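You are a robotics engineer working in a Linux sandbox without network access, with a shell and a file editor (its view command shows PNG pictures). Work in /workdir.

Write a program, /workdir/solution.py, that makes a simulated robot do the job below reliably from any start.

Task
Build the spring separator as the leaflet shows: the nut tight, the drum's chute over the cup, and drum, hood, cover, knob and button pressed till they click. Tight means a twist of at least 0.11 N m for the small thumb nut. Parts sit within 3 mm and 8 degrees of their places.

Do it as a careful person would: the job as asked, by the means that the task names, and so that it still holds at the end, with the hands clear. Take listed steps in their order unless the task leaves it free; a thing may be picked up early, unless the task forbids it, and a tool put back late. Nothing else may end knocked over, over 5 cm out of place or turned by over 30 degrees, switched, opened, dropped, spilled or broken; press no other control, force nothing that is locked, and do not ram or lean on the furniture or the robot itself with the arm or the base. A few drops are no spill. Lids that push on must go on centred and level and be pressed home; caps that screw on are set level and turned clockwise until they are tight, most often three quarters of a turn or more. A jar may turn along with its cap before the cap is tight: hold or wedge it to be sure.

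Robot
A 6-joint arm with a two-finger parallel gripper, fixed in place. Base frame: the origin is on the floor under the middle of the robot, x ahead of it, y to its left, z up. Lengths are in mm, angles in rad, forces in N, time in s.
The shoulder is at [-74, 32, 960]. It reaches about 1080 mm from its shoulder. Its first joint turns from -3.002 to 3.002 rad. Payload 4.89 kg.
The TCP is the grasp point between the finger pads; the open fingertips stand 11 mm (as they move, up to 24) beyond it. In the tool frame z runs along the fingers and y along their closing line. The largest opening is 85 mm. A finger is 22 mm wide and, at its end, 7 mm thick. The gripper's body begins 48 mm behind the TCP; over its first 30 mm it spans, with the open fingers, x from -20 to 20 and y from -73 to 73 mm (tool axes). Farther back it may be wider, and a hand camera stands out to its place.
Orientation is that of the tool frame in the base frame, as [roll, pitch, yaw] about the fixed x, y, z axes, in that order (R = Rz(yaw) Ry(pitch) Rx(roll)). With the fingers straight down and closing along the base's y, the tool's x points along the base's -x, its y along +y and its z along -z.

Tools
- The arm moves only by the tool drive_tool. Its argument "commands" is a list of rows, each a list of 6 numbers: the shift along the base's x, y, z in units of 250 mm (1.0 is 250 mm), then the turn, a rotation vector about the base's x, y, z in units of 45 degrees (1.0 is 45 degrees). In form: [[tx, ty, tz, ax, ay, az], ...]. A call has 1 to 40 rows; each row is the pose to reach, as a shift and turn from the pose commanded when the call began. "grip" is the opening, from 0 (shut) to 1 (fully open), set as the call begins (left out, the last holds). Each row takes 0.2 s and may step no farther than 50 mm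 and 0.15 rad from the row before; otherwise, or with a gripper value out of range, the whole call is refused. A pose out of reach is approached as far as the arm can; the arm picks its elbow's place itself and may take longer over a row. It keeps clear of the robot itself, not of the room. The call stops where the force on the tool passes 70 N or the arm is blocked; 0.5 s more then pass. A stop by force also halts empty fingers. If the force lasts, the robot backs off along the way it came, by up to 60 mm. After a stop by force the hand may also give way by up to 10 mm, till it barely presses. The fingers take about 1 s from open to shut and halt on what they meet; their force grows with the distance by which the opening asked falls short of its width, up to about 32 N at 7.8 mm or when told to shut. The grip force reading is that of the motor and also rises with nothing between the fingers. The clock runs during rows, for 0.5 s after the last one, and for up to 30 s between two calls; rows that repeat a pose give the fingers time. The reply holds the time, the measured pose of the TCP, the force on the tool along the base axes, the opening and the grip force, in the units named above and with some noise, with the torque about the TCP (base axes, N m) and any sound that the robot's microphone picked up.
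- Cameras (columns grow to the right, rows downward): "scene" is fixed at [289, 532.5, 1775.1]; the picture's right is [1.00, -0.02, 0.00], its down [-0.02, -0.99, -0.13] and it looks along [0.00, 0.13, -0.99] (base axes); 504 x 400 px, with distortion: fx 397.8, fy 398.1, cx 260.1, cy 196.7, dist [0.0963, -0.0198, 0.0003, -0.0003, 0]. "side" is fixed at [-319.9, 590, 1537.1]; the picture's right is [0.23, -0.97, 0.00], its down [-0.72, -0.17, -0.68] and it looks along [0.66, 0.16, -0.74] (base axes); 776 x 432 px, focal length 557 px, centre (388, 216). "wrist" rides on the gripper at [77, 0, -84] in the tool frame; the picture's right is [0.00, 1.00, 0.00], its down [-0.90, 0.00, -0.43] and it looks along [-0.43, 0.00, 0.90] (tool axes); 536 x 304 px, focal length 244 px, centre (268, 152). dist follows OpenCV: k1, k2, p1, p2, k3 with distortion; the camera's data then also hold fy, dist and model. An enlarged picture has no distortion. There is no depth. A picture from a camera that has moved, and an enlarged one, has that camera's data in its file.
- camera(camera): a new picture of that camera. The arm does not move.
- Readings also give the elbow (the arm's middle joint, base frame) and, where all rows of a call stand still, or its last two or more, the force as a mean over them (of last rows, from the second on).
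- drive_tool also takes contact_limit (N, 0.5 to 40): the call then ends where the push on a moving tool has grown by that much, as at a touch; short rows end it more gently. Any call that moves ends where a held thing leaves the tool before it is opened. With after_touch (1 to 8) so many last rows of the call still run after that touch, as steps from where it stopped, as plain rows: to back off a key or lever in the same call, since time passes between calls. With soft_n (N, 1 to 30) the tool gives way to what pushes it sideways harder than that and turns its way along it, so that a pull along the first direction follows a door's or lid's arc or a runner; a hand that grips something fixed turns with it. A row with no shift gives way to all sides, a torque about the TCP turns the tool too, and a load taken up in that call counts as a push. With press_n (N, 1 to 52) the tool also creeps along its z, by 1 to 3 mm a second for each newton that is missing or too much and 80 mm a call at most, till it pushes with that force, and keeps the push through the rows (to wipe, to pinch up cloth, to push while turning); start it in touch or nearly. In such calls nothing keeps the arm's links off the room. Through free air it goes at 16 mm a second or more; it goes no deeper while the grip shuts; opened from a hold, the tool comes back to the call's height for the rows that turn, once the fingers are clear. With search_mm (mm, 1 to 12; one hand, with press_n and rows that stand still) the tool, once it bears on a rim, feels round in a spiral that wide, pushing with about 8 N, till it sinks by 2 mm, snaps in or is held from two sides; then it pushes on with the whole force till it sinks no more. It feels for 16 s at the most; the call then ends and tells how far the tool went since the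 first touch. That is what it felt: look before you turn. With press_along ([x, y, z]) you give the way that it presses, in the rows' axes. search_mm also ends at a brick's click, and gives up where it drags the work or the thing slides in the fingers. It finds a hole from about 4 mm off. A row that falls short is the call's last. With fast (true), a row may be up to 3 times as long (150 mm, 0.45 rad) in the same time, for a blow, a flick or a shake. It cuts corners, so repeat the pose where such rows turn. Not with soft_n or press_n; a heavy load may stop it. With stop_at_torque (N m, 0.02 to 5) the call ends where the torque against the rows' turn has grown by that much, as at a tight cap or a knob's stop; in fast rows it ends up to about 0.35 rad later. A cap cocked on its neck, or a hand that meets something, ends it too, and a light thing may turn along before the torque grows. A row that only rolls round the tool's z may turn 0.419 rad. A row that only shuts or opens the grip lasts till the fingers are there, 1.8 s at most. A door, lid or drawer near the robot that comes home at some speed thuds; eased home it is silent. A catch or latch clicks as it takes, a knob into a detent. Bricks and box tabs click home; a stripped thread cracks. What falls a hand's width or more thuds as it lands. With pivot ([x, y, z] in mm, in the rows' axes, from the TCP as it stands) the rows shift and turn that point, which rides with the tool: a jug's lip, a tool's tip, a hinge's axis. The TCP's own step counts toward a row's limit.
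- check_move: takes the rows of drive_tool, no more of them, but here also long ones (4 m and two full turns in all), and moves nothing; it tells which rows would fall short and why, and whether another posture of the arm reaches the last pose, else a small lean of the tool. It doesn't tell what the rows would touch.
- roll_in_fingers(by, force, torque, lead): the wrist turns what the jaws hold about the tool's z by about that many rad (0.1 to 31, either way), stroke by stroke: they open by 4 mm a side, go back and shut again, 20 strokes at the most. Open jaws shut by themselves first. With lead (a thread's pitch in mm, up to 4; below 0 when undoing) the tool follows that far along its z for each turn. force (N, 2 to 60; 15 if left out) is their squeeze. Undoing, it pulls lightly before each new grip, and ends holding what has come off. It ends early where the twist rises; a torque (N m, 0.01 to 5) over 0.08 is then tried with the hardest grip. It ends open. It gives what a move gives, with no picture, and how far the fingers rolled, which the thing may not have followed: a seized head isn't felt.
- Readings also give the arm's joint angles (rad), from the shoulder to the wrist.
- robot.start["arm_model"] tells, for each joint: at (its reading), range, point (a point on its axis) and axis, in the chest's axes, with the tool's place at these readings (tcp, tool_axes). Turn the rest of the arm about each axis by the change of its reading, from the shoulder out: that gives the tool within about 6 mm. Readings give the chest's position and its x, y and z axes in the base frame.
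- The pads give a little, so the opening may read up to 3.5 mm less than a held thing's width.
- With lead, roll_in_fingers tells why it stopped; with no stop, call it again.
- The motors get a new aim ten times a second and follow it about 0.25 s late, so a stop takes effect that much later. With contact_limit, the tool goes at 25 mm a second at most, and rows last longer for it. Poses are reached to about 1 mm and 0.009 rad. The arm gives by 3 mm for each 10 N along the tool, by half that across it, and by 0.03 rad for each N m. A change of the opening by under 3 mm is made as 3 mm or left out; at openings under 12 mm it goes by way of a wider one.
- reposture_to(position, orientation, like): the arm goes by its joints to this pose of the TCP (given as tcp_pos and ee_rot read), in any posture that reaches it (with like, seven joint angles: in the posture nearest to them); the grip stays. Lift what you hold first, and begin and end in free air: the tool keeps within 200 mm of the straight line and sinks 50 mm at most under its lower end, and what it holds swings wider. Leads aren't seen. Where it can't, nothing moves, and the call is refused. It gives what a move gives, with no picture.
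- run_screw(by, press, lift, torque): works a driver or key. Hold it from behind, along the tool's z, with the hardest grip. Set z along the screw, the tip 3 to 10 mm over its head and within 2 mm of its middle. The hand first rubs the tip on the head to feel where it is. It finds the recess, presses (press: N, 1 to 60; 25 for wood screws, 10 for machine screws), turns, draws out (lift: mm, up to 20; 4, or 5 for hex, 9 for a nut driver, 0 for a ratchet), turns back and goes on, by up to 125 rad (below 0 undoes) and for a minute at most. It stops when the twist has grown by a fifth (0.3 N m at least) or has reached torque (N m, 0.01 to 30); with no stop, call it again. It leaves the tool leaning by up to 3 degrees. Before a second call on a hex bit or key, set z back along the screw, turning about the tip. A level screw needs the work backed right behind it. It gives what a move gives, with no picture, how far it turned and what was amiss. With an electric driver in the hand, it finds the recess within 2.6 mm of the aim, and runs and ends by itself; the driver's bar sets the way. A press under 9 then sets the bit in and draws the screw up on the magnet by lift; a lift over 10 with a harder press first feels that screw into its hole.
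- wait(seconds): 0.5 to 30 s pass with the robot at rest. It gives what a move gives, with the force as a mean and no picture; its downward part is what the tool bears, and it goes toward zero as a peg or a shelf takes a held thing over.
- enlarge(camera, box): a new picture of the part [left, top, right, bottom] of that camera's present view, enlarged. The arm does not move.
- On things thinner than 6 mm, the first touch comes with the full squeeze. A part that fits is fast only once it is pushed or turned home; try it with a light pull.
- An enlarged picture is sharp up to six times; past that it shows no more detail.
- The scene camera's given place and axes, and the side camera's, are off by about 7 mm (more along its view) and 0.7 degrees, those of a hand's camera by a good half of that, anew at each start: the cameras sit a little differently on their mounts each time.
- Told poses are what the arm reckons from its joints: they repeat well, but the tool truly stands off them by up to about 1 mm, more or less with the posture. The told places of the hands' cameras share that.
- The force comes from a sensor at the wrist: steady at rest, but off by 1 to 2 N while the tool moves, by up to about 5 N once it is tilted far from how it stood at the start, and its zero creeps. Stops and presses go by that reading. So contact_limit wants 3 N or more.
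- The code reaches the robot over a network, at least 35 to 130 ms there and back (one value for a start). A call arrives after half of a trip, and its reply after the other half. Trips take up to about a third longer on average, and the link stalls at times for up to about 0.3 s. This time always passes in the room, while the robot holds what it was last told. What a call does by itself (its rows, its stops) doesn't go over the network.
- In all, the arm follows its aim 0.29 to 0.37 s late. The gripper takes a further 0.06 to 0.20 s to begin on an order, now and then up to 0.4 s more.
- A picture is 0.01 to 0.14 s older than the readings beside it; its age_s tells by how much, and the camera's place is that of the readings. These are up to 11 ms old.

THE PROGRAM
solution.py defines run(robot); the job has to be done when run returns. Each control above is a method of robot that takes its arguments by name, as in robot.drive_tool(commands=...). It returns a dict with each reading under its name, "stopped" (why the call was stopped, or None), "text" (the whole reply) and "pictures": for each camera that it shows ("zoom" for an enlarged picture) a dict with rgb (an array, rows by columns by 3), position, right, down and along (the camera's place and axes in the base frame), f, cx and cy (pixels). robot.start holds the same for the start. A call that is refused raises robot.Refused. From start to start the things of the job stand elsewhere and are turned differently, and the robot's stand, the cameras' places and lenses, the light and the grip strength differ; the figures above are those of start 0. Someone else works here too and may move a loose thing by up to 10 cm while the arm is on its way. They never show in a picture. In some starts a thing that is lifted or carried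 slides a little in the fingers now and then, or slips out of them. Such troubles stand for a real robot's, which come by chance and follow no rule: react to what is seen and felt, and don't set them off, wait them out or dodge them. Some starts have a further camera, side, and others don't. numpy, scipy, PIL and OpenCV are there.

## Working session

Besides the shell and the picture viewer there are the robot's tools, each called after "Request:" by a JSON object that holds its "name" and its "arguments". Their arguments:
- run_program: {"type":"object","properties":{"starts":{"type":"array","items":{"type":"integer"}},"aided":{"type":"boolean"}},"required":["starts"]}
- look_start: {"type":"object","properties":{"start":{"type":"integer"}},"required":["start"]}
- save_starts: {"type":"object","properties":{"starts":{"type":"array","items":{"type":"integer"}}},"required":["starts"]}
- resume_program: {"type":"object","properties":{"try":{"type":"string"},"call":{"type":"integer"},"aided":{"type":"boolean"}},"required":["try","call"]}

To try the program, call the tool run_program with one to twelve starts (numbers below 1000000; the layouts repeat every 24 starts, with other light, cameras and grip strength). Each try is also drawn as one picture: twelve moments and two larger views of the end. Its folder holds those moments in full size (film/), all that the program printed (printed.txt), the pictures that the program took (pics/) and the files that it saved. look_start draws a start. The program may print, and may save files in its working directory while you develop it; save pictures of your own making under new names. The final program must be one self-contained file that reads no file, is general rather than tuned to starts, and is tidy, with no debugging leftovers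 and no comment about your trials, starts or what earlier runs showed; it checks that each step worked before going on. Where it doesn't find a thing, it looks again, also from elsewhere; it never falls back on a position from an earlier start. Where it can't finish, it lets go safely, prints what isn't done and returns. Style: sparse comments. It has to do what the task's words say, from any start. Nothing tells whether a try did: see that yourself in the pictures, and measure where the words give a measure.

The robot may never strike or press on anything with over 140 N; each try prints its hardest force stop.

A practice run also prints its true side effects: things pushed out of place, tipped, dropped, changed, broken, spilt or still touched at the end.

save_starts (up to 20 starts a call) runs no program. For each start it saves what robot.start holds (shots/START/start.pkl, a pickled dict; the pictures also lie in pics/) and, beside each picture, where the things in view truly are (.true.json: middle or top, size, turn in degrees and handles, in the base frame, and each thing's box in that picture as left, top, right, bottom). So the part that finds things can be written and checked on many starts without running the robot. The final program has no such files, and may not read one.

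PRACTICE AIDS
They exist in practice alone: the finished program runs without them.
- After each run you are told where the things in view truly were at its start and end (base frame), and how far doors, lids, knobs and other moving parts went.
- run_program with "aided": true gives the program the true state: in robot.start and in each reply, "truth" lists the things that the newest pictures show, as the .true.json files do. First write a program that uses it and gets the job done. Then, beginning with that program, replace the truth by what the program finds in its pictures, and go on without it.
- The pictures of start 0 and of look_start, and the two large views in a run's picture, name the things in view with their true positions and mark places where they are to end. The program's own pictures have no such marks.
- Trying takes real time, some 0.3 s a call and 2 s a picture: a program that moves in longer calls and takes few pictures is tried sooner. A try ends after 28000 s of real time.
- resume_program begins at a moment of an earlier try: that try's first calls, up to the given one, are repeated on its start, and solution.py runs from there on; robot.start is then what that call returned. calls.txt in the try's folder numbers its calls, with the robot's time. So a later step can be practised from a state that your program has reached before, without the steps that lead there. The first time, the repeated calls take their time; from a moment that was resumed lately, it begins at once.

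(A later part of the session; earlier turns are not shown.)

Request:
{"name": "run_program", "arguments": {"starts": [4800,4801,4802,4803,4804,4805,4806,4807,4808,4809,4810,4811]}}

```text
start 4800: the program ran to its end; ended at 695 s after 397 calls; force stops 0; side effects: none; picture: runs/024_start4800/film.png
truly, at the start (base frame, mm): separator base middle [305.0, 745.0, 779.0], turned 0.0 degrees; floor disc middle [178.0, 612.0, 745.0], turned -18.0 degrees; rotor middle [274.0, 613.0, 747.0], turned -82.0 degrees; catch cup middle [392.0, 584.0, 758.0], turned -103.0 degrees; baffle ring middle [140.0, 734.0, 749.0], turned -178.0 degrees; hopper middle [211.0, 864.0, 758.0], turned -46.0 degrees; battery middle [509.0, 765.0, 765.0], turned -135.0 degrees; battery middle [513.0, 655.0, 765.0], turned 78.0 degrees; small thumb nut middle [460.0, 755.0, 747.0], turned 171.0 degrees; separator drum middle [74.0, 822.0, 765.0], turned -179.0 degrees; drum hood middle [87.0, 612.0, 750.0], turned 87.0 degrees; battery cover middle [487.0, 872.0, 761.0], turned 46.0 degrees; speed knob middle [464.0, 648.0, 749.0], turned -137.0 degrees; run button middle [303.0, 891.0, 747.0], turned -19.0 degrees; triangle ring middle [-13.0, 612.0, 745.0], turned 20.0 degrees; round ring middle [-68.0, 680.0, 745.0], turned 0.0 degrees
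truly, at the end (base frame, mm): separator base middle [305.0, 745.0, 779.0], turned 0.0 degrees; floor disc middle [243.0, 750.0, 787.0], turned -37.0 degrees; rotor middle [243.0, 750.0, 799.0], turned -90.0 degrees; catch cup middle [310.0, 749.0, 800.0], turned 177.0 degrees; baffle ring middle [243.0, 749.0, 855.0], turned -118.0 degrees; hopper middle [243.0, 749.0, 883.0], turned -35.0 degrees; battery middle [382.0, 779.0, 807.0], turned -125.0 degrees; battery middle [382.0, 747.0, 807.0], turned 158.0 degrees; small thumb nut middle [243.0, 750.0, 813.0], turned -150.0 degrees; separator drum middle [255.0, 750.0, 818.0], turned 0.0 degrees; drum hood middle [243.0, 750.0, 866.0], turned 48.0 degrees; battery cover middle [383.0, 763.0, 809.0], turned -180.0 degrees; speed knob middle [383.0, 703.0, 791.0], turned -57.0 degrees; run button middle [333.0, 702.0, 790.0], turned 12.0 degrees; separator leaflet middle [219.0, 1057.0, 873.0], turned -7.0 degrees; wedge cord lock middle [-12.0, 750.0, 746.0], turned -25.0 degrees

start 4801: the program ran to its end; ended at 713 s after 399 calls; force stops 0; side effects: none; picture: runs/024_start4801/film.png
truly, at the start (base frame, mm): separator base middle [328.0, 806.0, 779.0], turned -8.0 degrees; floor disc middle [169.0, 652.0, 745.0], turned 4.0 degrees; rotor middle [153.0, 759.0, 747.0], turned 1.0 degrees; catch cup middle [468.0, 683.0, 758.0], turned -109.0 degrees; baffle ring middle [64.0, 781.0, 749.0], turned 13.0 degrees; hopper middle [244.0, 944.0, 758.0], turned 27.0 degrees; battery middle [476.0, 901.0, 765.0], turned 166.0 degrees; battery middle [334.0, 664.0, 765.0], turned -150.0 degrees; small thumb nut middle [545.0, 613.0, 747.0], turned 58.0 degrees; separator drum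 middle [129.0, 889.0, 765.0], turned 13.0 degrees; drum hood middle [96.0, 632.0, 750.0], turned -177.0 degrees; battery cover middle [356.0, 935.0, 761.0], turned -83.0 degrees; speed knob middle [340.0, 610.0, 749.0], turned -171.0 degrees; run button middle [245.0, 679.0, 747.0], turned 61.0 degrees; triangle ring middle [-13.0, 662.0, 745.0], turned 20.0 degrees; round ring middle [-68.0, 730.0, 745.0], turned 0.0 degrees
truly, at the end (base frame, mm): separator base middle [328.0, 806.0, 779.0], turned -8.0 degrees; floor disc middle [268.0, 820.0, 787.0], turned -25.0 degrees; rotor middle [267.0, 820.0, 799.0], turned 81.0 degrees; catch cup middle [334.0, 810.0, 800.0], turned 133.0 degrees; baffle ring middle [268.0, 820.0, 855.0], turned -35.0 degrees; hopper middle [267.0, 819.0, 883.0], turned 39.0 degrees; battery middle [410.0, 827.0, 807.0], turned 169.0 degrees; battery middle [405.0, 796.0, 807.0], turned -158.0 degrees; small thumb nut middle [267.0, 820.0, 813.0], turned 5.0 degrees; separator drum middle [279.0, 818.0, 818.0], turned -9.0 degrees; drum hood middle [267.0, 820.0, 866.0], turned -176.0 degrees; battery cover middle [408.0, 812.0, 809.0], turned 172.0 degrees; speed knob middle [399.0, 753.0, 791.0], turned 171.0 degrees; run button middle [349.0, 759.0, 790.0], turned 73.0 degrees; separator leaflet middle [242.0, 1104.0, 873.0], turned 0.0 degrees; wedge cord lock middle [-12.0, 800.0, 746.0], turned -25.0 degrees

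start 4802: the program ran to its end; ended at 683 s after 376 calls; force stops 0; side effects: none; picture: runs/024_start4802/film.png
truly, at the start (base frame, mm): separator base middle [550.0, 514.0, 779.0], turned -46.0 degrees; floor disc middle [332.0, 482.0, 745.0], turned -50.0 degrees; rotor middle [434.0, 390.0, 747.0], turned -114.0 degrees; catch cup middle [712.0, 542.0, 758.0], turned 159.0 degrees; baffle ring middle [405.0, 627.0, 749.0], turned -31.0 degrees; hopper middle [569.0, 659.0, 758.0], turned 47.0 degrees; battery middle [785.0, 463.0, 765.0], turned -177.0 degrees; battery middle [453.0, 468.0, 765.0], turned 85.0 degrees; small thumb nut middle [489.0, 317.0, 747.0], turned -17.0 degrees; separator drum middle [469.0, 714.0, 765.0], turned 110.0 degrees; drum hood middle [268.0, 586.0, 750.0], turned -47.0 degrees; battery cover middle [703.0, 386.0, 761.0], turned -76.0 degrees; speed knob middle [382.0, 525.0, 749.0], turned -169.0 degrees; run button middle [664.0, 578.0, 747.0], turned -127.0 degrees; locating pin middle [670.0, 212.0, 764.0], turned -45.0 degrees; locating pin middle [700.0, 183.0, 764.0], turned -45.0 degrees
truly, at the end (base frame, mm): separator base middle [550.0, 514.0, 779.0], turned -46.0 degrees; floor disc middle [511.0, 562.0, 787.0], turned -117.0 degrees; rotor middle [511.0, 562.0, 799.0], turned -137.0 degrees; catch cup middle [558.0, 513.0, 800.0], turned -98.0 degrees; baffle ring middle [511.0, 562.0, 855.0], turned -88.0 degrees; hopper middle [511.0, 562.0, 883.0], turned 81.0 degrees; battery middle [629.0, 481.0, 807.0], turned -153.0 degrees; battery middle [605.0, 459.0, 807.0], turned 88.0 degrees; small thumb nut middle [511.0, 562.0, 813.0], turned -62.0 degrees; separator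 drum middle [519.0, 553.0, 818.0], turned -46.0 degrees; drum hood middle [511.0, 562.0, 866.0], turned -83.0 degrees; battery cover middle [617.0, 470.0, 809.0], turned -46.0 degrees; speed knob middle [574.0, 428.0, 791.0], turned -166.0 degrees; run button middle [538.0, 464.0, 790.0], turned -54.0 degrees; separator leaflet middle [761.0, 744.0, 873.0], turned -54.0 degrees; wedge cord lock middle [309.0, 751.0, 746.0], turned -70.0 degrees

start 4803: the program ran to its end; ended at 673 s after 396 calls; force stops 0; side effects: none; picture: runs/024_start4803/film.png
truly, at the start (base frame, mm): separator base middle [205.0, 745.0, 779.0], turned 0.0 degrees; floor disc middle [240.0, 859.0, 745.0], turned 131.0 degrees; rotor middle [75.0, 593.0, 747.0], turned 61.0 degrees; catch cup middle [443.0, 647.0, 758.0], turned 75.0 degrees; baffle ring middle [16.0, 692.0, 749.0], turned -108.0 degrees; hopper middle [124.0, 880.0, 758.0], turned 6.0 degrees; battery middle [301.0, 620.0, 765.0], turned -111.0 degrees; battery middle [399.0, 578.0, 765.0], turned -3.0 degrees; small thumb nut middle [190.0, 645.0, 747.0], turned 117.0 degrees; separator drum middle [-5.0, 795.0, 765.0], turned -157.0 degrees; drum hood middle [-14.0, 604.0, 750.0], turned 175.0 degrees; battery cover middle [396.0, 808.0, 761.0], turned -78.0 degrees; speed knob middle [185.0, 577.0, 749.0], turned -163.0 degrees; run button middle [254.0, 592.0, 747.0], turned -143.0 degrees; triangle ring middle [-113.0, 612.0, 745.0], turned 20.0 degrees
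truly, at the end (base frame, mm): separator base middle [205.0, 745.0, 779.0], turned 0.0 degrees; floor disc middle [142.0, 750.0, 787.0], turned 62.0 degrees; rotor middle [143.0, 750.0, 799.0], turned 90.0 degrees; catch cup middle [211.0, 750.0, 800.0], turned 35.0 degrees; baffle ring middle [143.0, 750.0, 855.0], turned -77.0 degrees; hopper middle [143.0, 749.0, 883.0], turned 26.0 degrees; battery middle [282.0, 779.0, 807.0], turned -71.0 degrees; battery middle [283.0, 747.0, 807.0], turned 27.0 degrees; small thumb nut middle [143.0, 750.0, 813.0], turned 76.0 degrees; separator drum middle [155.0, 750.0, 818.0], turned 0.0 degrees; drum hood middle [143.0, 750.0, 866.0], turned -134.0 degrees; battery cover middle [283.0, 763.0, 809.0], turned 0.0 degrees; speed knob middle [283.0, 703.0, 791.0], turned -163.0 degrees; run button middle [233.0, 702.0, 790.0], turned -103.0 degrees; separator leaflet middle [106.0, 1032.0, 873.0], turned -1.0 degrees; wedge cord lock middle [-112.0, 750.0, 746.0], turned -25.0 degrees

start 4804: the program ran to its end; ended at 702 s after 402 calls; force stops 0; side effects: none; picture: runs/024_start4804/film.png
truly, at the start (base frame, mm): separator base middle [205.0, 745.0, 779.0], turned 0.0 degrees; floor disc middle [1.0, 595.0, 745.0], turned 162.0 degrees; rotor middle [85.0, 620.0, 747.0], turned 40.0 degrees; catch cup middle [399.0, 695.0, 758.0], turned -149.0 degrees; baffle ring middle [-28.0, 747.0, 749.0], turned -20.0 degrees; hopper middle [171.0, 893.0, 758.0], turned 180.0 degrees; battery middle [373.0, 796.0, 765.0], turned -163.0 degrees; battery middle [287.0, 585.0, 765.0], turned -176.0 degrees; small thumb nut middle [255.0, 648.0, 747.0], turned -81.0 degrees; separator drum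 middle [291.0, 863.0, 765.0], turned -19.0 degrees; drum hood middle [79.0, 866.0, 750.0], turned -102.0 degrees; battery cover middle [403.0, 878.0, 761.0], turned -121.0 degrees; speed knob middle [323.0, 638.0, 749.0], turned 61.0 degrees; run button middle [428.0, 580.0, 747.0], turned 86.0 degrees; locating pin middle [524.0, 624.0, 764.0], turned 0.0 degrees; punch middle [524.0, 666.0, 767.0], turned 0.0 degrees
truly, at the end (base frame, mm): separator base middle [205.0, 745.0, 779.0], turned 0.0 degrees; floor disc middle [143.0, 750.0, 787.0], turned 123.0 degrees; rotor middle [143.0, 749.0, 799.0], turned 90.0 degrees; catch cup middle [211.0, 751.0, 800.0], turned -179.0 degrees; baffle ring middle [143.0, 751.0, 855.0], turned 30.0 degrees; hopper middle [143.0, 749.0, 883.0], turned 140.0 degrees; battery middle [283.0, 779.0, 807.0], turned -93.0 degrees; battery middle [283.0, 747.0, 807.0], turned -145.0 degrees; small thumb nut middle [143.0, 750.0, 813.0], turned -129.0 degrees; separator drum middle [155.0, 750.0, 818.0], turned 1.0 degrees; drum hood middle [143.0, 750.0, 866.0], turned -82.0 degrees; battery cover middle [283.0, 763.0, 809.0], turned 180.0 degrees; speed knob middle [283.0, 703.0, 791.0], turned 42.0 degrees; run button middle [233.0, 702.0, 790.0], turned 86.0 degrees; separator leaflet middle [190.0, 1044.0, 873.0], turned 3.0 degrees; wedge cord lock middle [-112.0, 750.0, 746.0], turned -25.0 degrees

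start 4805: the program ran to its end; ended at 662 s after 367 calls; force stops 0; side effects: none; picture: runs/024_start4805/film.png
truly, at the start (base frame, mm): separator base middle [484.0, 468.0, 779.0], turned -37.0 degrees; floor disc middle [337.0, 427.0, 745.0], turned -63.0 degrees; rotor middle [302.0, 557.0, 747.0], turned -112.0 degrees; catch cup middle [688.0, 441.0, 758.0], turned -146.0 degrees; baffle ring middle [544.0, 619.0, 749.0], turned 171.0 degrees; hopper middle [646.0, 507.0, 758.0], turned 51.0 degrees; battery middle [727.0, 318.0, 765.0], turned -154.0 degrees; battery middle [479.0, 307.0, 765.0], turned -33.0 degrees; small thumb nut middle [577.0, 275.0, 747.0], turned -90.0 degrees; separator drum middle [458.0, 715.0, 765.0], turned 49.0 degrees; drum hood middle [403.0, 340.0, 750.0], turned 72.0 degrees; battery cover middle [815.0, 396.0, 761.0], turned 30.0 degrees; speed knob middle [766.0, 466.0, 749.0], turned 69.0 degrees; run button middle [699.0, 532.0, 747.0], turned 81.0 degrees; locating pin middle [670.0, 141.0, 764.0], turned -45.0 degrees; locating pin middle [700.0, 112.0, 764.0], turned -45.0 degrees
truly, at the end (base frame, mm): separator base middle [484.0, 467.0, 779.0], turned -37.0 degrees; floor disc middle [437.0, 508.0, 787.0], turned -140.0 degrees; rotor middle [437.0, 508.0, 799.0], turned -37.0 degrees; catch cup middle [491.0, 468.0, 800.0], turned -133.0 degrees; baffle ring middle [437.0, 508.0, 855.0], turned -146.0 degrees; hopper middle [437.0, 508.0, 883.0], turned 35.0 degrees; battery middle [567.0, 447.0, 807.0], turned -118.0 degrees; battery middle [547.0, 422.0, 807.0], turned 20.0 degrees; small thumb nut middle [437.0, 508.0, 813.0], turned -61.0 degrees; separator drum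 middle [447.0, 501.0, 818.0], turned -37.0 degrees; drum hood middle [437.0, 508.0, 866.0], turned 75.0 degrees; battery cover middle [557.0, 435.0, 809.0], turned -37.0 degrees; speed knob middle [521.0, 387.0, 791.0], turned 169.0 degrees; run button middle [481.0, 416.0, 790.0], turned 127.0 degrees; wedge cord lock middle [310.0, 680.0, 746.0], turned -70.0 degrees; triangle ring middle [211.0, 583.0, 745.0], turned -25.0 degrees

start 4806: the program ran to its end; ended at 687 s after 400 calls; force stops 0; side effects: none; picture: runs/024_start4806/film.png
truly, at the start (base frame, mm): separator base middle [611.0, 443.0, 779.0], turned -47.0 degrees; floor disc middle [388.0, 424.0, 745.0], turned -45.0 degrees; rotor middle [482.0, 340.0, 747.0], turned 165.0 degrees; catch cup middle [731.0, 241.0, 758.0], turned 153.0 degrees; baffle ring middle [450.0, 585.0, 749.0], turned -38.0 degrees; hopper middle [653.0, 584.0, 758.0], turned -45.0 degrees; battery middle [737.0, 529.0, 765.0], turned -144.0 degrees; battery middle [604.0, 282.0, 765.0], turned -93.0 degrees; small thumb nut middle [610.0, 208.0, 747.0], turned -86.0 degrees; separator drum middle [533.0, 657.0, 765.0], turned 138.0 degrees; drum hood middle [375.0, 542.0, 750.0], turned 147.0 degrees; battery cover middle [789.0, 375.0, 761.0], turned -12.0 degrees; speed knob middle [466.0, 442.0, 749.0], turned 114.0 degrees; run button middle [731.0, 329.0, 747.0], turned 46.0 degrees; locating pin middle [741.0, 141.0, 764.0], turned -45.0 degrees; punch middle [771.0, 171.0, 767.0], turned -45.0 degrees
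truly, at the end (base frame, mm): separator base middle [611.0, 443.0, 779.0], turned -47.0 degrees; floor disc middle [573.0, 492.0, 787.0], turned -102.0 degrees; rotor middle [573.0, 492.0, 799.0], turned 133.0 degrees; catch cup middle [620.0, 442.0, 800.0], turned 115.0 degrees; baffle ring middle [573.0, 492.0, 855.0], turned -15.0 degrees; hopper middle [573.0, 492.0, 883.0], turned -2.0 degrees; battery middle [665.0, 387.0, 807.0], turned -101.0 degrees; battery middle [689.0, 409.0, 807.0], turned -100.0 degrees; small thumb nut middle [573.0, 492.0, 813.0], turned -150.0 degrees; separator drum middle [581.0, 483.0, 818.0], turned -48.0 degrees; drum hood middle [573.0, 492.0, 866.0], turned -180.0 degrees; battery cover middle [677.0, 398.0, 809.0], turned -47.0 degrees; speed knob middle [633.0, 357.0, 791.0], turned 97.0 degrees; run button middle [599.0, 393.0, 790.0], turned 89.0 degrees; separator leaflet middle [828.0, 677.0, 873.0], turned -45.0 degrees; wedge cord lock middle [380.0, 680.0, 746.0], turned -70.0 degrees

start 4807: the program ran to its end; ended at 704 s after 410 calls; force stops 0; side effects: none; picture: runs/024_start4807/film.png
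truly, at the start (base frame, mm): separator base middle [324.0, 860.0, 779.0], turned -91.0 degrees; floor disc middle [152.0, 622.0, 745.0], turned -63.0 degrees; rotor middle [259.0, 671.0, 747.0], turned -3.0 degrees; catch cup middle [509.0, 645.0, 758.0], turned 177.0 degrees; baffle ring middle [100.0, 738.0, 749.0], turned 30.0 degrees; hopper middle [201.0, 789.0, 758.0], turned 148.0 degrees; battery middle [213.0, 909.0, 765.0], turned -95.0 degrees; battery middle [432.0, 821.0, 765.0], turned 37.0 degrees; small thumb nut middle [417.0, 703.0, 747.0], turned -112.0 degrees; separator drum middle [73.0, 900.0, 765.0], turned 139.0 degrees; drum hood middle [63.0, 640.0, 750.0], turned 23.0 degrees; battery cover middle [514.0, 878.0, 761.0], turned 114.0 degrees; speed knob middle [441.0, 627.0, 749.0], turned 153.0 degrees; run button middle [346.0, 650.0, 747.0], turned -131.0 degrees
truly, at the end (base frame, mm): separator base middle [316.0, 828.0, 779.0], turned -91.0 degrees; floor disc middle [321.0, 890.0, 787.0], turned -84.0 degrees; rotor middle [321.0, 890.0, 799.0], turned -1.0 degrees; catch cup middle [321.0, 823.0, 800.0], turned -173.0 degrees; baffle ring middle [321.0, 891.0, 855.0], turned 49.0 degrees; hopper middle [321.0, 890.0, 883.0], turned -133.0 degrees; battery middle [349.0, 750.0, 807.0], turned -36.0 degrees; battery middle [316.0, 750.0, 807.0], turned -23.0 degrees; small thumb nut middle [321.0, 890.0, 813.0], turned -71.0 degrees; separator drum middle [321.0, 878.0, 818.0], turned -91.0 degrees; drum hood middle [321.0, 890.0, 866.0], turned -128.0 degrees; battery cover middle [332.0, 750.0, 809.0], turned 89.0 degrees; speed knob middle [272.0, 751.0, 791.0], turned 102.0 degrees; run button middle [272.0, 801.0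, 790.0], turned 168.0 degrees; separator leaflet middle [240.0, 1108.0, 873.0], turned -3.0 degrees; stop collar middle [615.0, 860.0, 754.0], turned 0.0 degrees

start 4808: the program ran to its end; ended at 605 s after 356 calls; force stops 0; side effects: none; picture: runs/024_start4808/film.png
truly, at the start (base frame, mm): separator base middle [198.0, 689.0, 779.0], turned -3.0 degrees; floor disc middle [86.0, 529.0, 745.0], turned 11.0 degrees; rotor middle [270.0, 539.0, 747.0], turned -32.0 degrees; catch cup middle [350.0, 538.0, 758.0], turned -27.0 degrees; baffle ring middle [-17.0, 665.0, 749.0], turned 88.0 degrees; hopper middle [111.0, 803.0, 758.0], turned -13.0 degrees; battery middle [418.0, 570.0, 765.0], turned 98.0 degrees; battery middle [409.0, 721.0, 765.0], turned 100.0 degrees; small thumb nut middle [130.0, 591.0, 747.0], turned 19.0 degrees; separator drum middle [9.0, 825.0, 776.0], turned -47.0 degrees; drum hood middle [-12.0, 560.0, 750.0], turned 34.0 degrees; battery cover middle [347.0, 827.0, 761.0], turned 108.0 degrees; speed knob middle [472.0, 532.0, 749.0], turned -172.0 degrees; run button middle [407.0, 671.0, 747.0], turned 70.0 degrees; triangle ring middle [-113.0, 562.0, 745.0], turned 20.0 degrees; wedge cord lock middle [-112.0, 700.0, 746.0], turned -25.0 degrees
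truly, at the end (base frame, mm): separator base middle [198.0, 689.0, 779.0], turned -3.0 degrees; floor disc middle [137.0, 696.0, 787.0], turned -71.0 degrees; rotor middle [137.0, 696.0, 799.0], turned -3.0 degrees; catch cup middle [204.0, 693.0, 800.0], turned -108.0 degrees; baffle ring middle [137.0, 696.0, 855.0], turned 46.0 degrees; hopper middle [137.0, 696.0, 883.0], turned -7.0 degrees; battery middle [278.0, 718.0, 807.0], turned 175.0 degrees; battery middle [276.0, 686.0, 807.0], turned 98.0 degrees; small thumb nut middle [137.0, 697.0, 813.0], turned -18.0 degrees; separator drum middle [148.0, 696.0, 818.0], turned -3.0 degrees; drum hood middle [137.0, 697.0, 866.0], turned 62.0 degrees; battery cover middle [277.0, 703.0, 809.0], turned -3.0 degrees; speed knob middle [274.0, 643.0, 791.0], turned -117.0 degrees; run button middle [224.0, 644.0, 790.0], turned 107.0 degrees; wedge cord lock middle [-112.0, 700.0, 746.0], turned -25.0 degrees; separator leaflet middle [196.0, 1035.0, 873.0], turned -7.0 degrees

start 4809: the program ran to its end; ended at 781 s after 435 calls; force stops 0; side effects: none; picture: runs/024_start4809/film.png
truly, at the start (base frame, mm): separator base middle [130.0, 673.0, 779.0], turned -6.0 degrees; floor disc middle [278.0, 545.0, 745.0], turned -133.0 degrees; rotor middle [166.0, 554.0, 747.0], turned 33.0 degrees; catch cup middle [372.0, 533.0, 758.0], turned -107.0 degrees; baffle ring middle [-88.0, 696.0, 749.0], turned 29.0 degrees; hopper middle [55.0, 826.0, 758.0], turned 73.0 degrees; battery middle [147.0, 812.0, 765.0], turned 13.0 degrees; battery middle [368.0, 735.0, 765.0], turned -92.0 degrees; small thumb nut middle [294.0, 699.0, 747.0], turned -53.0 degrees; separator drum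 middle [236.0, 811.0, 765.0], turned -106.0 degrees; drum hood middle [-70.0, 555.0, 750.0], turned 148.0 degrees; battery cover middle [369.0, 931.0, 761.0], turned 115.0 degrees; speed knob middle [320.0, 776.0, 749.0], turned -95.0 degrees; run button middle [287.0, 618.0, 747.0], turned -36.0 degrees; locating pin middle [474.0, 574.0, 764.0], turned 0.0 degrees; punch middle [474.0, 616.0, 767.0], turned 0.0 degrees
truly, at the end (base frame, mm): separator base middle [130.0, 673.0, 779.0], turned -6.0 degrees; floor disc middle [69.0, 684.0, 787.0], turned 131.0 degrees; rotor middle [69.0, 685.0, 799.0], turned -6.0 degrees; catch cup middle [137.0, 677.0, 800.0], turned -43.0 degrees; baffle ring middle [69.0, 685.0, 855.0], turned -17.0 degrees; hopper middle [69.0, 685.0, 883.0], turned 107.0 degrees; battery middle [211.0, 699.0, 807.0], turned 75.0 degrees; battery middle [208.0, 667.0, 807.0], turned -128.0 degrees; small thumb nut middle [69.0, 684.0, 813.0], turned -67.0 degrees; separator drum middle [81.0, 683.0, 818.0], turned -7.0 degrees; drum hood middle [69.0, 684.0, 866.0], turned -178.0 degrees; battery cover middle [210.0, 682.0, 809.0], turned -6.0 degrees; speed knob middle [203.0, 623.0, 791.0], turned -2.0 degrees; run button middle [154.0, 627.0, 790.0], turned -131.0 degrees; wedge cord lock middle [-162.0, 700.0, 746.0], turned -25.0 degrees; separator leaflet middle [76.0, 998.0, 873.0], turned 2.0 degrees

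start 4810: the program ran to its end; ended at 670 s after 392 calls; force stops 0; side effects: none; picture: runs/024_start4810/film.png
truly, at the start (base frame, mm): separator base middle [260.0, 761.0, 779.0], turned -5.0 degrees; floor disc middle [101.0, 588.0, 745.0], turned 31.0 degrees; rotor middle [291.0, 647.0, 747.0], turned -98.0 degrees; catch cup middle [378.0, 643.0, 758.0], turned 21.0 degrees; baffle ring middle [198.0, 593.0, 749.0], turned 92.0 degrees; hopper middle [108.0, 908.0, 758.0], turned -16.0 degrees; battery middle [440.0, 842.0, 765.0], turned 3.0 degrees; battery middle [444.0, 636.0, 765.0], turned -20.0 degrees; small thumb nut middle [24.0, 695.0, 747.0], turned -28.0 degrees; separator drum middle [78.0, 800.0, 765.0], turned -18.0 degrees; drum hood middle [13.0, 591.0, 750.0], turned 88.0 degrees; battery cover middle [467.0, 724.0, 761.0], turned -168.0 degrees; speed knob middle [218.0, 902.0, 749.0], turned 118.0 degrees; run button middle [205.0, 653.0, 747.0], turned -5.0 degrees; triangle ring middle [-63.0, 612.0, 745.0], turned 20.0 degrees; round ring middle [-118.0, 680.0, 745.0], turned 0.0 degrees
truly, at the end (base frame, mm): separator base middle [260.0, 761.0, 779.0], turned -5.0 degrees; floor disc middle [199.0, 772.0, 787.0], turned -74.0 degrees; rotor middle [199.0, 772.0, 799.0], turned -95.0 degrees; catch cup middle [266.0, 765.0, 800.0], turned -84.0 degrees; baffle ring middle [198.0, 772.0, 855.0], turned 97.0 degrees; hopper middle [198.0, 772.0, 883.0], turned -22.0 degrees; battery middle [340.0, 787.0, 807.0], turned 28.0 degrees; battery middle [337.0, 755.0, 807.0], turned 35.0 degrees; small thumb nut middle [198.0, 772.0, 813.0], turned -73.0 degrees; separator drum middle [210.0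, 771.0, 818.0], turned -6.0 degrees; drum hood middle [198.0, 772.0, 866.0], turned 73.0 degrees; battery cover middle [339.0, 772.0, 809.0], turned -5.0 degrees; speed knob middle [333.0, 712.0, 791.0], turned 133.0 degrees; run button middle [284.0, 716.0, 790.0], turned 2.0 degrees; separator leaflet middle [263.0, 1078.0, 873.0], turned 3.0 degrees; wedge cord lock middle [-62.0, 750.0, 746.0], turned -25.0 degrees

start 4811: the program ran to its end; ended at 857 s after 509 calls; force stops 0; side effects: none; picture: runs/024_start4811/film.png
truly, at the start (base frame, mm): separator base middle [331.0, 710.0, 779.0], turned 2.0 degrees; floor disc middle [169.0, 542.0, 745.0], turned -8.0 degrees; rotor middle [324.0, 852.0, 747.0], turned -118.0 degrees; catch cup middle [549.0, 552.0, 758.0], turned 150.0 degrees; baffle ring middle [135.0, 668.0, 749.0], turned -129.0 degrees; hopper middle [1.0, 766.0, 758.0], turned -100.0 degrees; battery middle [432.0, 846.0, 765.0], turned -18.0 degrees; battery middle [455.0, 566.0, 765.0], turned -154.0 degrees; small thumb nut middle [552.0, 834.0, 747.0], turned 142.0 degrees; separator drum middle [101.0, 800.0, 765.0], turned -103.0 degrees; drum hood middle [65.0, 566.0, 750.0], turned 34.0 degrees; battery cover middle [511.0, 671.0, 761.0], turned -88.0 degrees; speed knob middle [243.0, 855.0, 749.0], turned -50.0 degrees; run button middle [355.0, 570.0, 747.0], turned 64.0 degrees; triangle ring middle [-13.0, 562.0, 745.0], turned 20.0 degrees; wedge cord lock middle [-12.0, 700.0, 746.0], turned -25.0 degrees
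truly, at the end (base frame, mm): separator base middle [331.0, 710.0, 779.0], turned 2.0 degrees; floor disc middle [270.0, 712.0, 787.0], turned -96.0 degrees; rotor middle [269.0, 713.0, 799.0], turned -88.0 degrees; catch cup middle [337.0, 715.0, 800.0], turned 108.0 degrees; baffle ring middle [269.0, 712.0, 855.0], turned -157.0 degrees; hopper middle [269.0, 712.0, 883.0], turned 17.0 degrees; battery middle [409.0, 713.0, 807.0], turned 24.0 degrees; battery middle [408.0, 747.0, 807.0], turned -92.0 degrees; small thumb nut middle [269.0, 713.0, 813.0], turned 68.0 degrees; separator drum middle [281.0, 713.0, 818.0], turned 2.0 degrees; drum hood middle [269.0, 713.0, 866.0], turned 80.0 degrees; battery cover middle [409.0, 731.0, 809.0], turned 2.0 degrees; speed knob middle [411.0, 671.0, 791.0], turned -35.0 degrees; run button middle [361.0, 668.0, 790.0], turned 62.0 degrees; separator leaflet middle [272.0, 1037.0, 873.0], turned -8.0 degrees; wedge cord lock middle [-12.0, 700.0, 746.0], turned -25.0 degrees
```

```bash
cd /workdir && ls runs/024_start4800 | head; head -c 1200 runs/024_start4800/calls.txt; echo; grep -n 'roll_in\|wait' runs/024_start4811/calls.txt | cut -c1-300; for d in runs/024_*; do echo $d printed=$(wc -c < $d/printed.txt) waits=$(grep -c 'wait' $d/calls.txt) rolls=$(grep -c roll_in $d/calls.txt); done
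```

```text
calls.txt
film
film.png
pics
printed.txt
solution.py
1 0.2 s camera
2 3.9 s enlarge
3 9.7 s drive_tool
4 9.8 s enlarge
5 13.7 s drive_tool
6 13.8 s enlarge
7 18.3 s drive_tool
8 21.2 s drive_tool
9 21.3 s enlarge
10 21.4 s enlarge
11 31.4 s drive_tool
12 31.5 s camera
13 32.2 s enlarge
14 34.2 s enlarge
15 34.3 s enlarge
16 34.4 s enlarge
17 34.5 s enlarge
18 34.5 s enlarge
19 34.6 s enlarge
20 34.7 s enlarge
21 34.8 s enlarge
22 34.9 s enlarge
23 67.8 s drive_tool
24 67.9 s enlarge
25 69.4 s drive_tool
26 70.7 s drive_tool
27 70.8 s enlarge
28 72.7 s drive_tool
29 74.8 s drive_tool
30 75.7 s drive_tool
31 78.2 s drive_tool
32 78.3 s enlarge
33 78.4 s enlarge
34 78.5 s enlarge
35 79.5 s drive_tool
36 80.5 s drive_tool
37 81.8 s drive_tool
38 85.5 s drive_tool
39 85.6 s enlarge
40 87.3 s drive_tool
41 88.4 s drive_tool
42 88.5 s enlarge
43 88.6 s enlarge
44 92.3 s drive_tool
45 92.3 s enlarge
46 94.0 s drive_tool
47 95.3 s drive_tool
48 95.4 s enlarge
49 97.4 s drive_tool
50 99.5 s drive_tool
51 100.5 s drive_tool
52 102.9 s drive_tool
53 103.0 s enlarge
54 103.1 s enlarge
55 103.2 s enlarge
56 104.2 s drive_tool
57 105.3 s drive_tool
58 106.6 s drive_tool
59 109.7 s drive_tool
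60 109.8 s enlarge
61 110.9 s drive_tool
62 112.0 s drive
97:97 214.4 s roll_in_fingers
98:98 275.5 s roll_in_fingers
99:99 308.7 s roll_in_fingers
276:276 524.9 s wait
435:435 749.3 s wait
runs/024_start4800 printed=0 waits=0 rolls=3
runs/024_start4801 printed=0 waits=0 rolls=3
runs/024_start4802 printed=0 waits=0 rolls=3
runs/024_start4803 printed=0 waits=0 rolls=3
runs/024_start4804 printed=0 waits=0 rolls=3
runs/024_start4805 printed=0 waits=0 rolls=3
runs/024_start4806 printed=0 waits=0 rolls=3
runs/024_start4807 printed=0 waits=0 rolls=3
runs/024_start4808 printed=0 waits=0 rolls=3
runs/024_start4809 printed=0 waits=2 rolls=3
runs/024_start4810 printed=0 waits=0 rolls=3
runs/024_start4811 printed=0 waits=2 rolls=3
```

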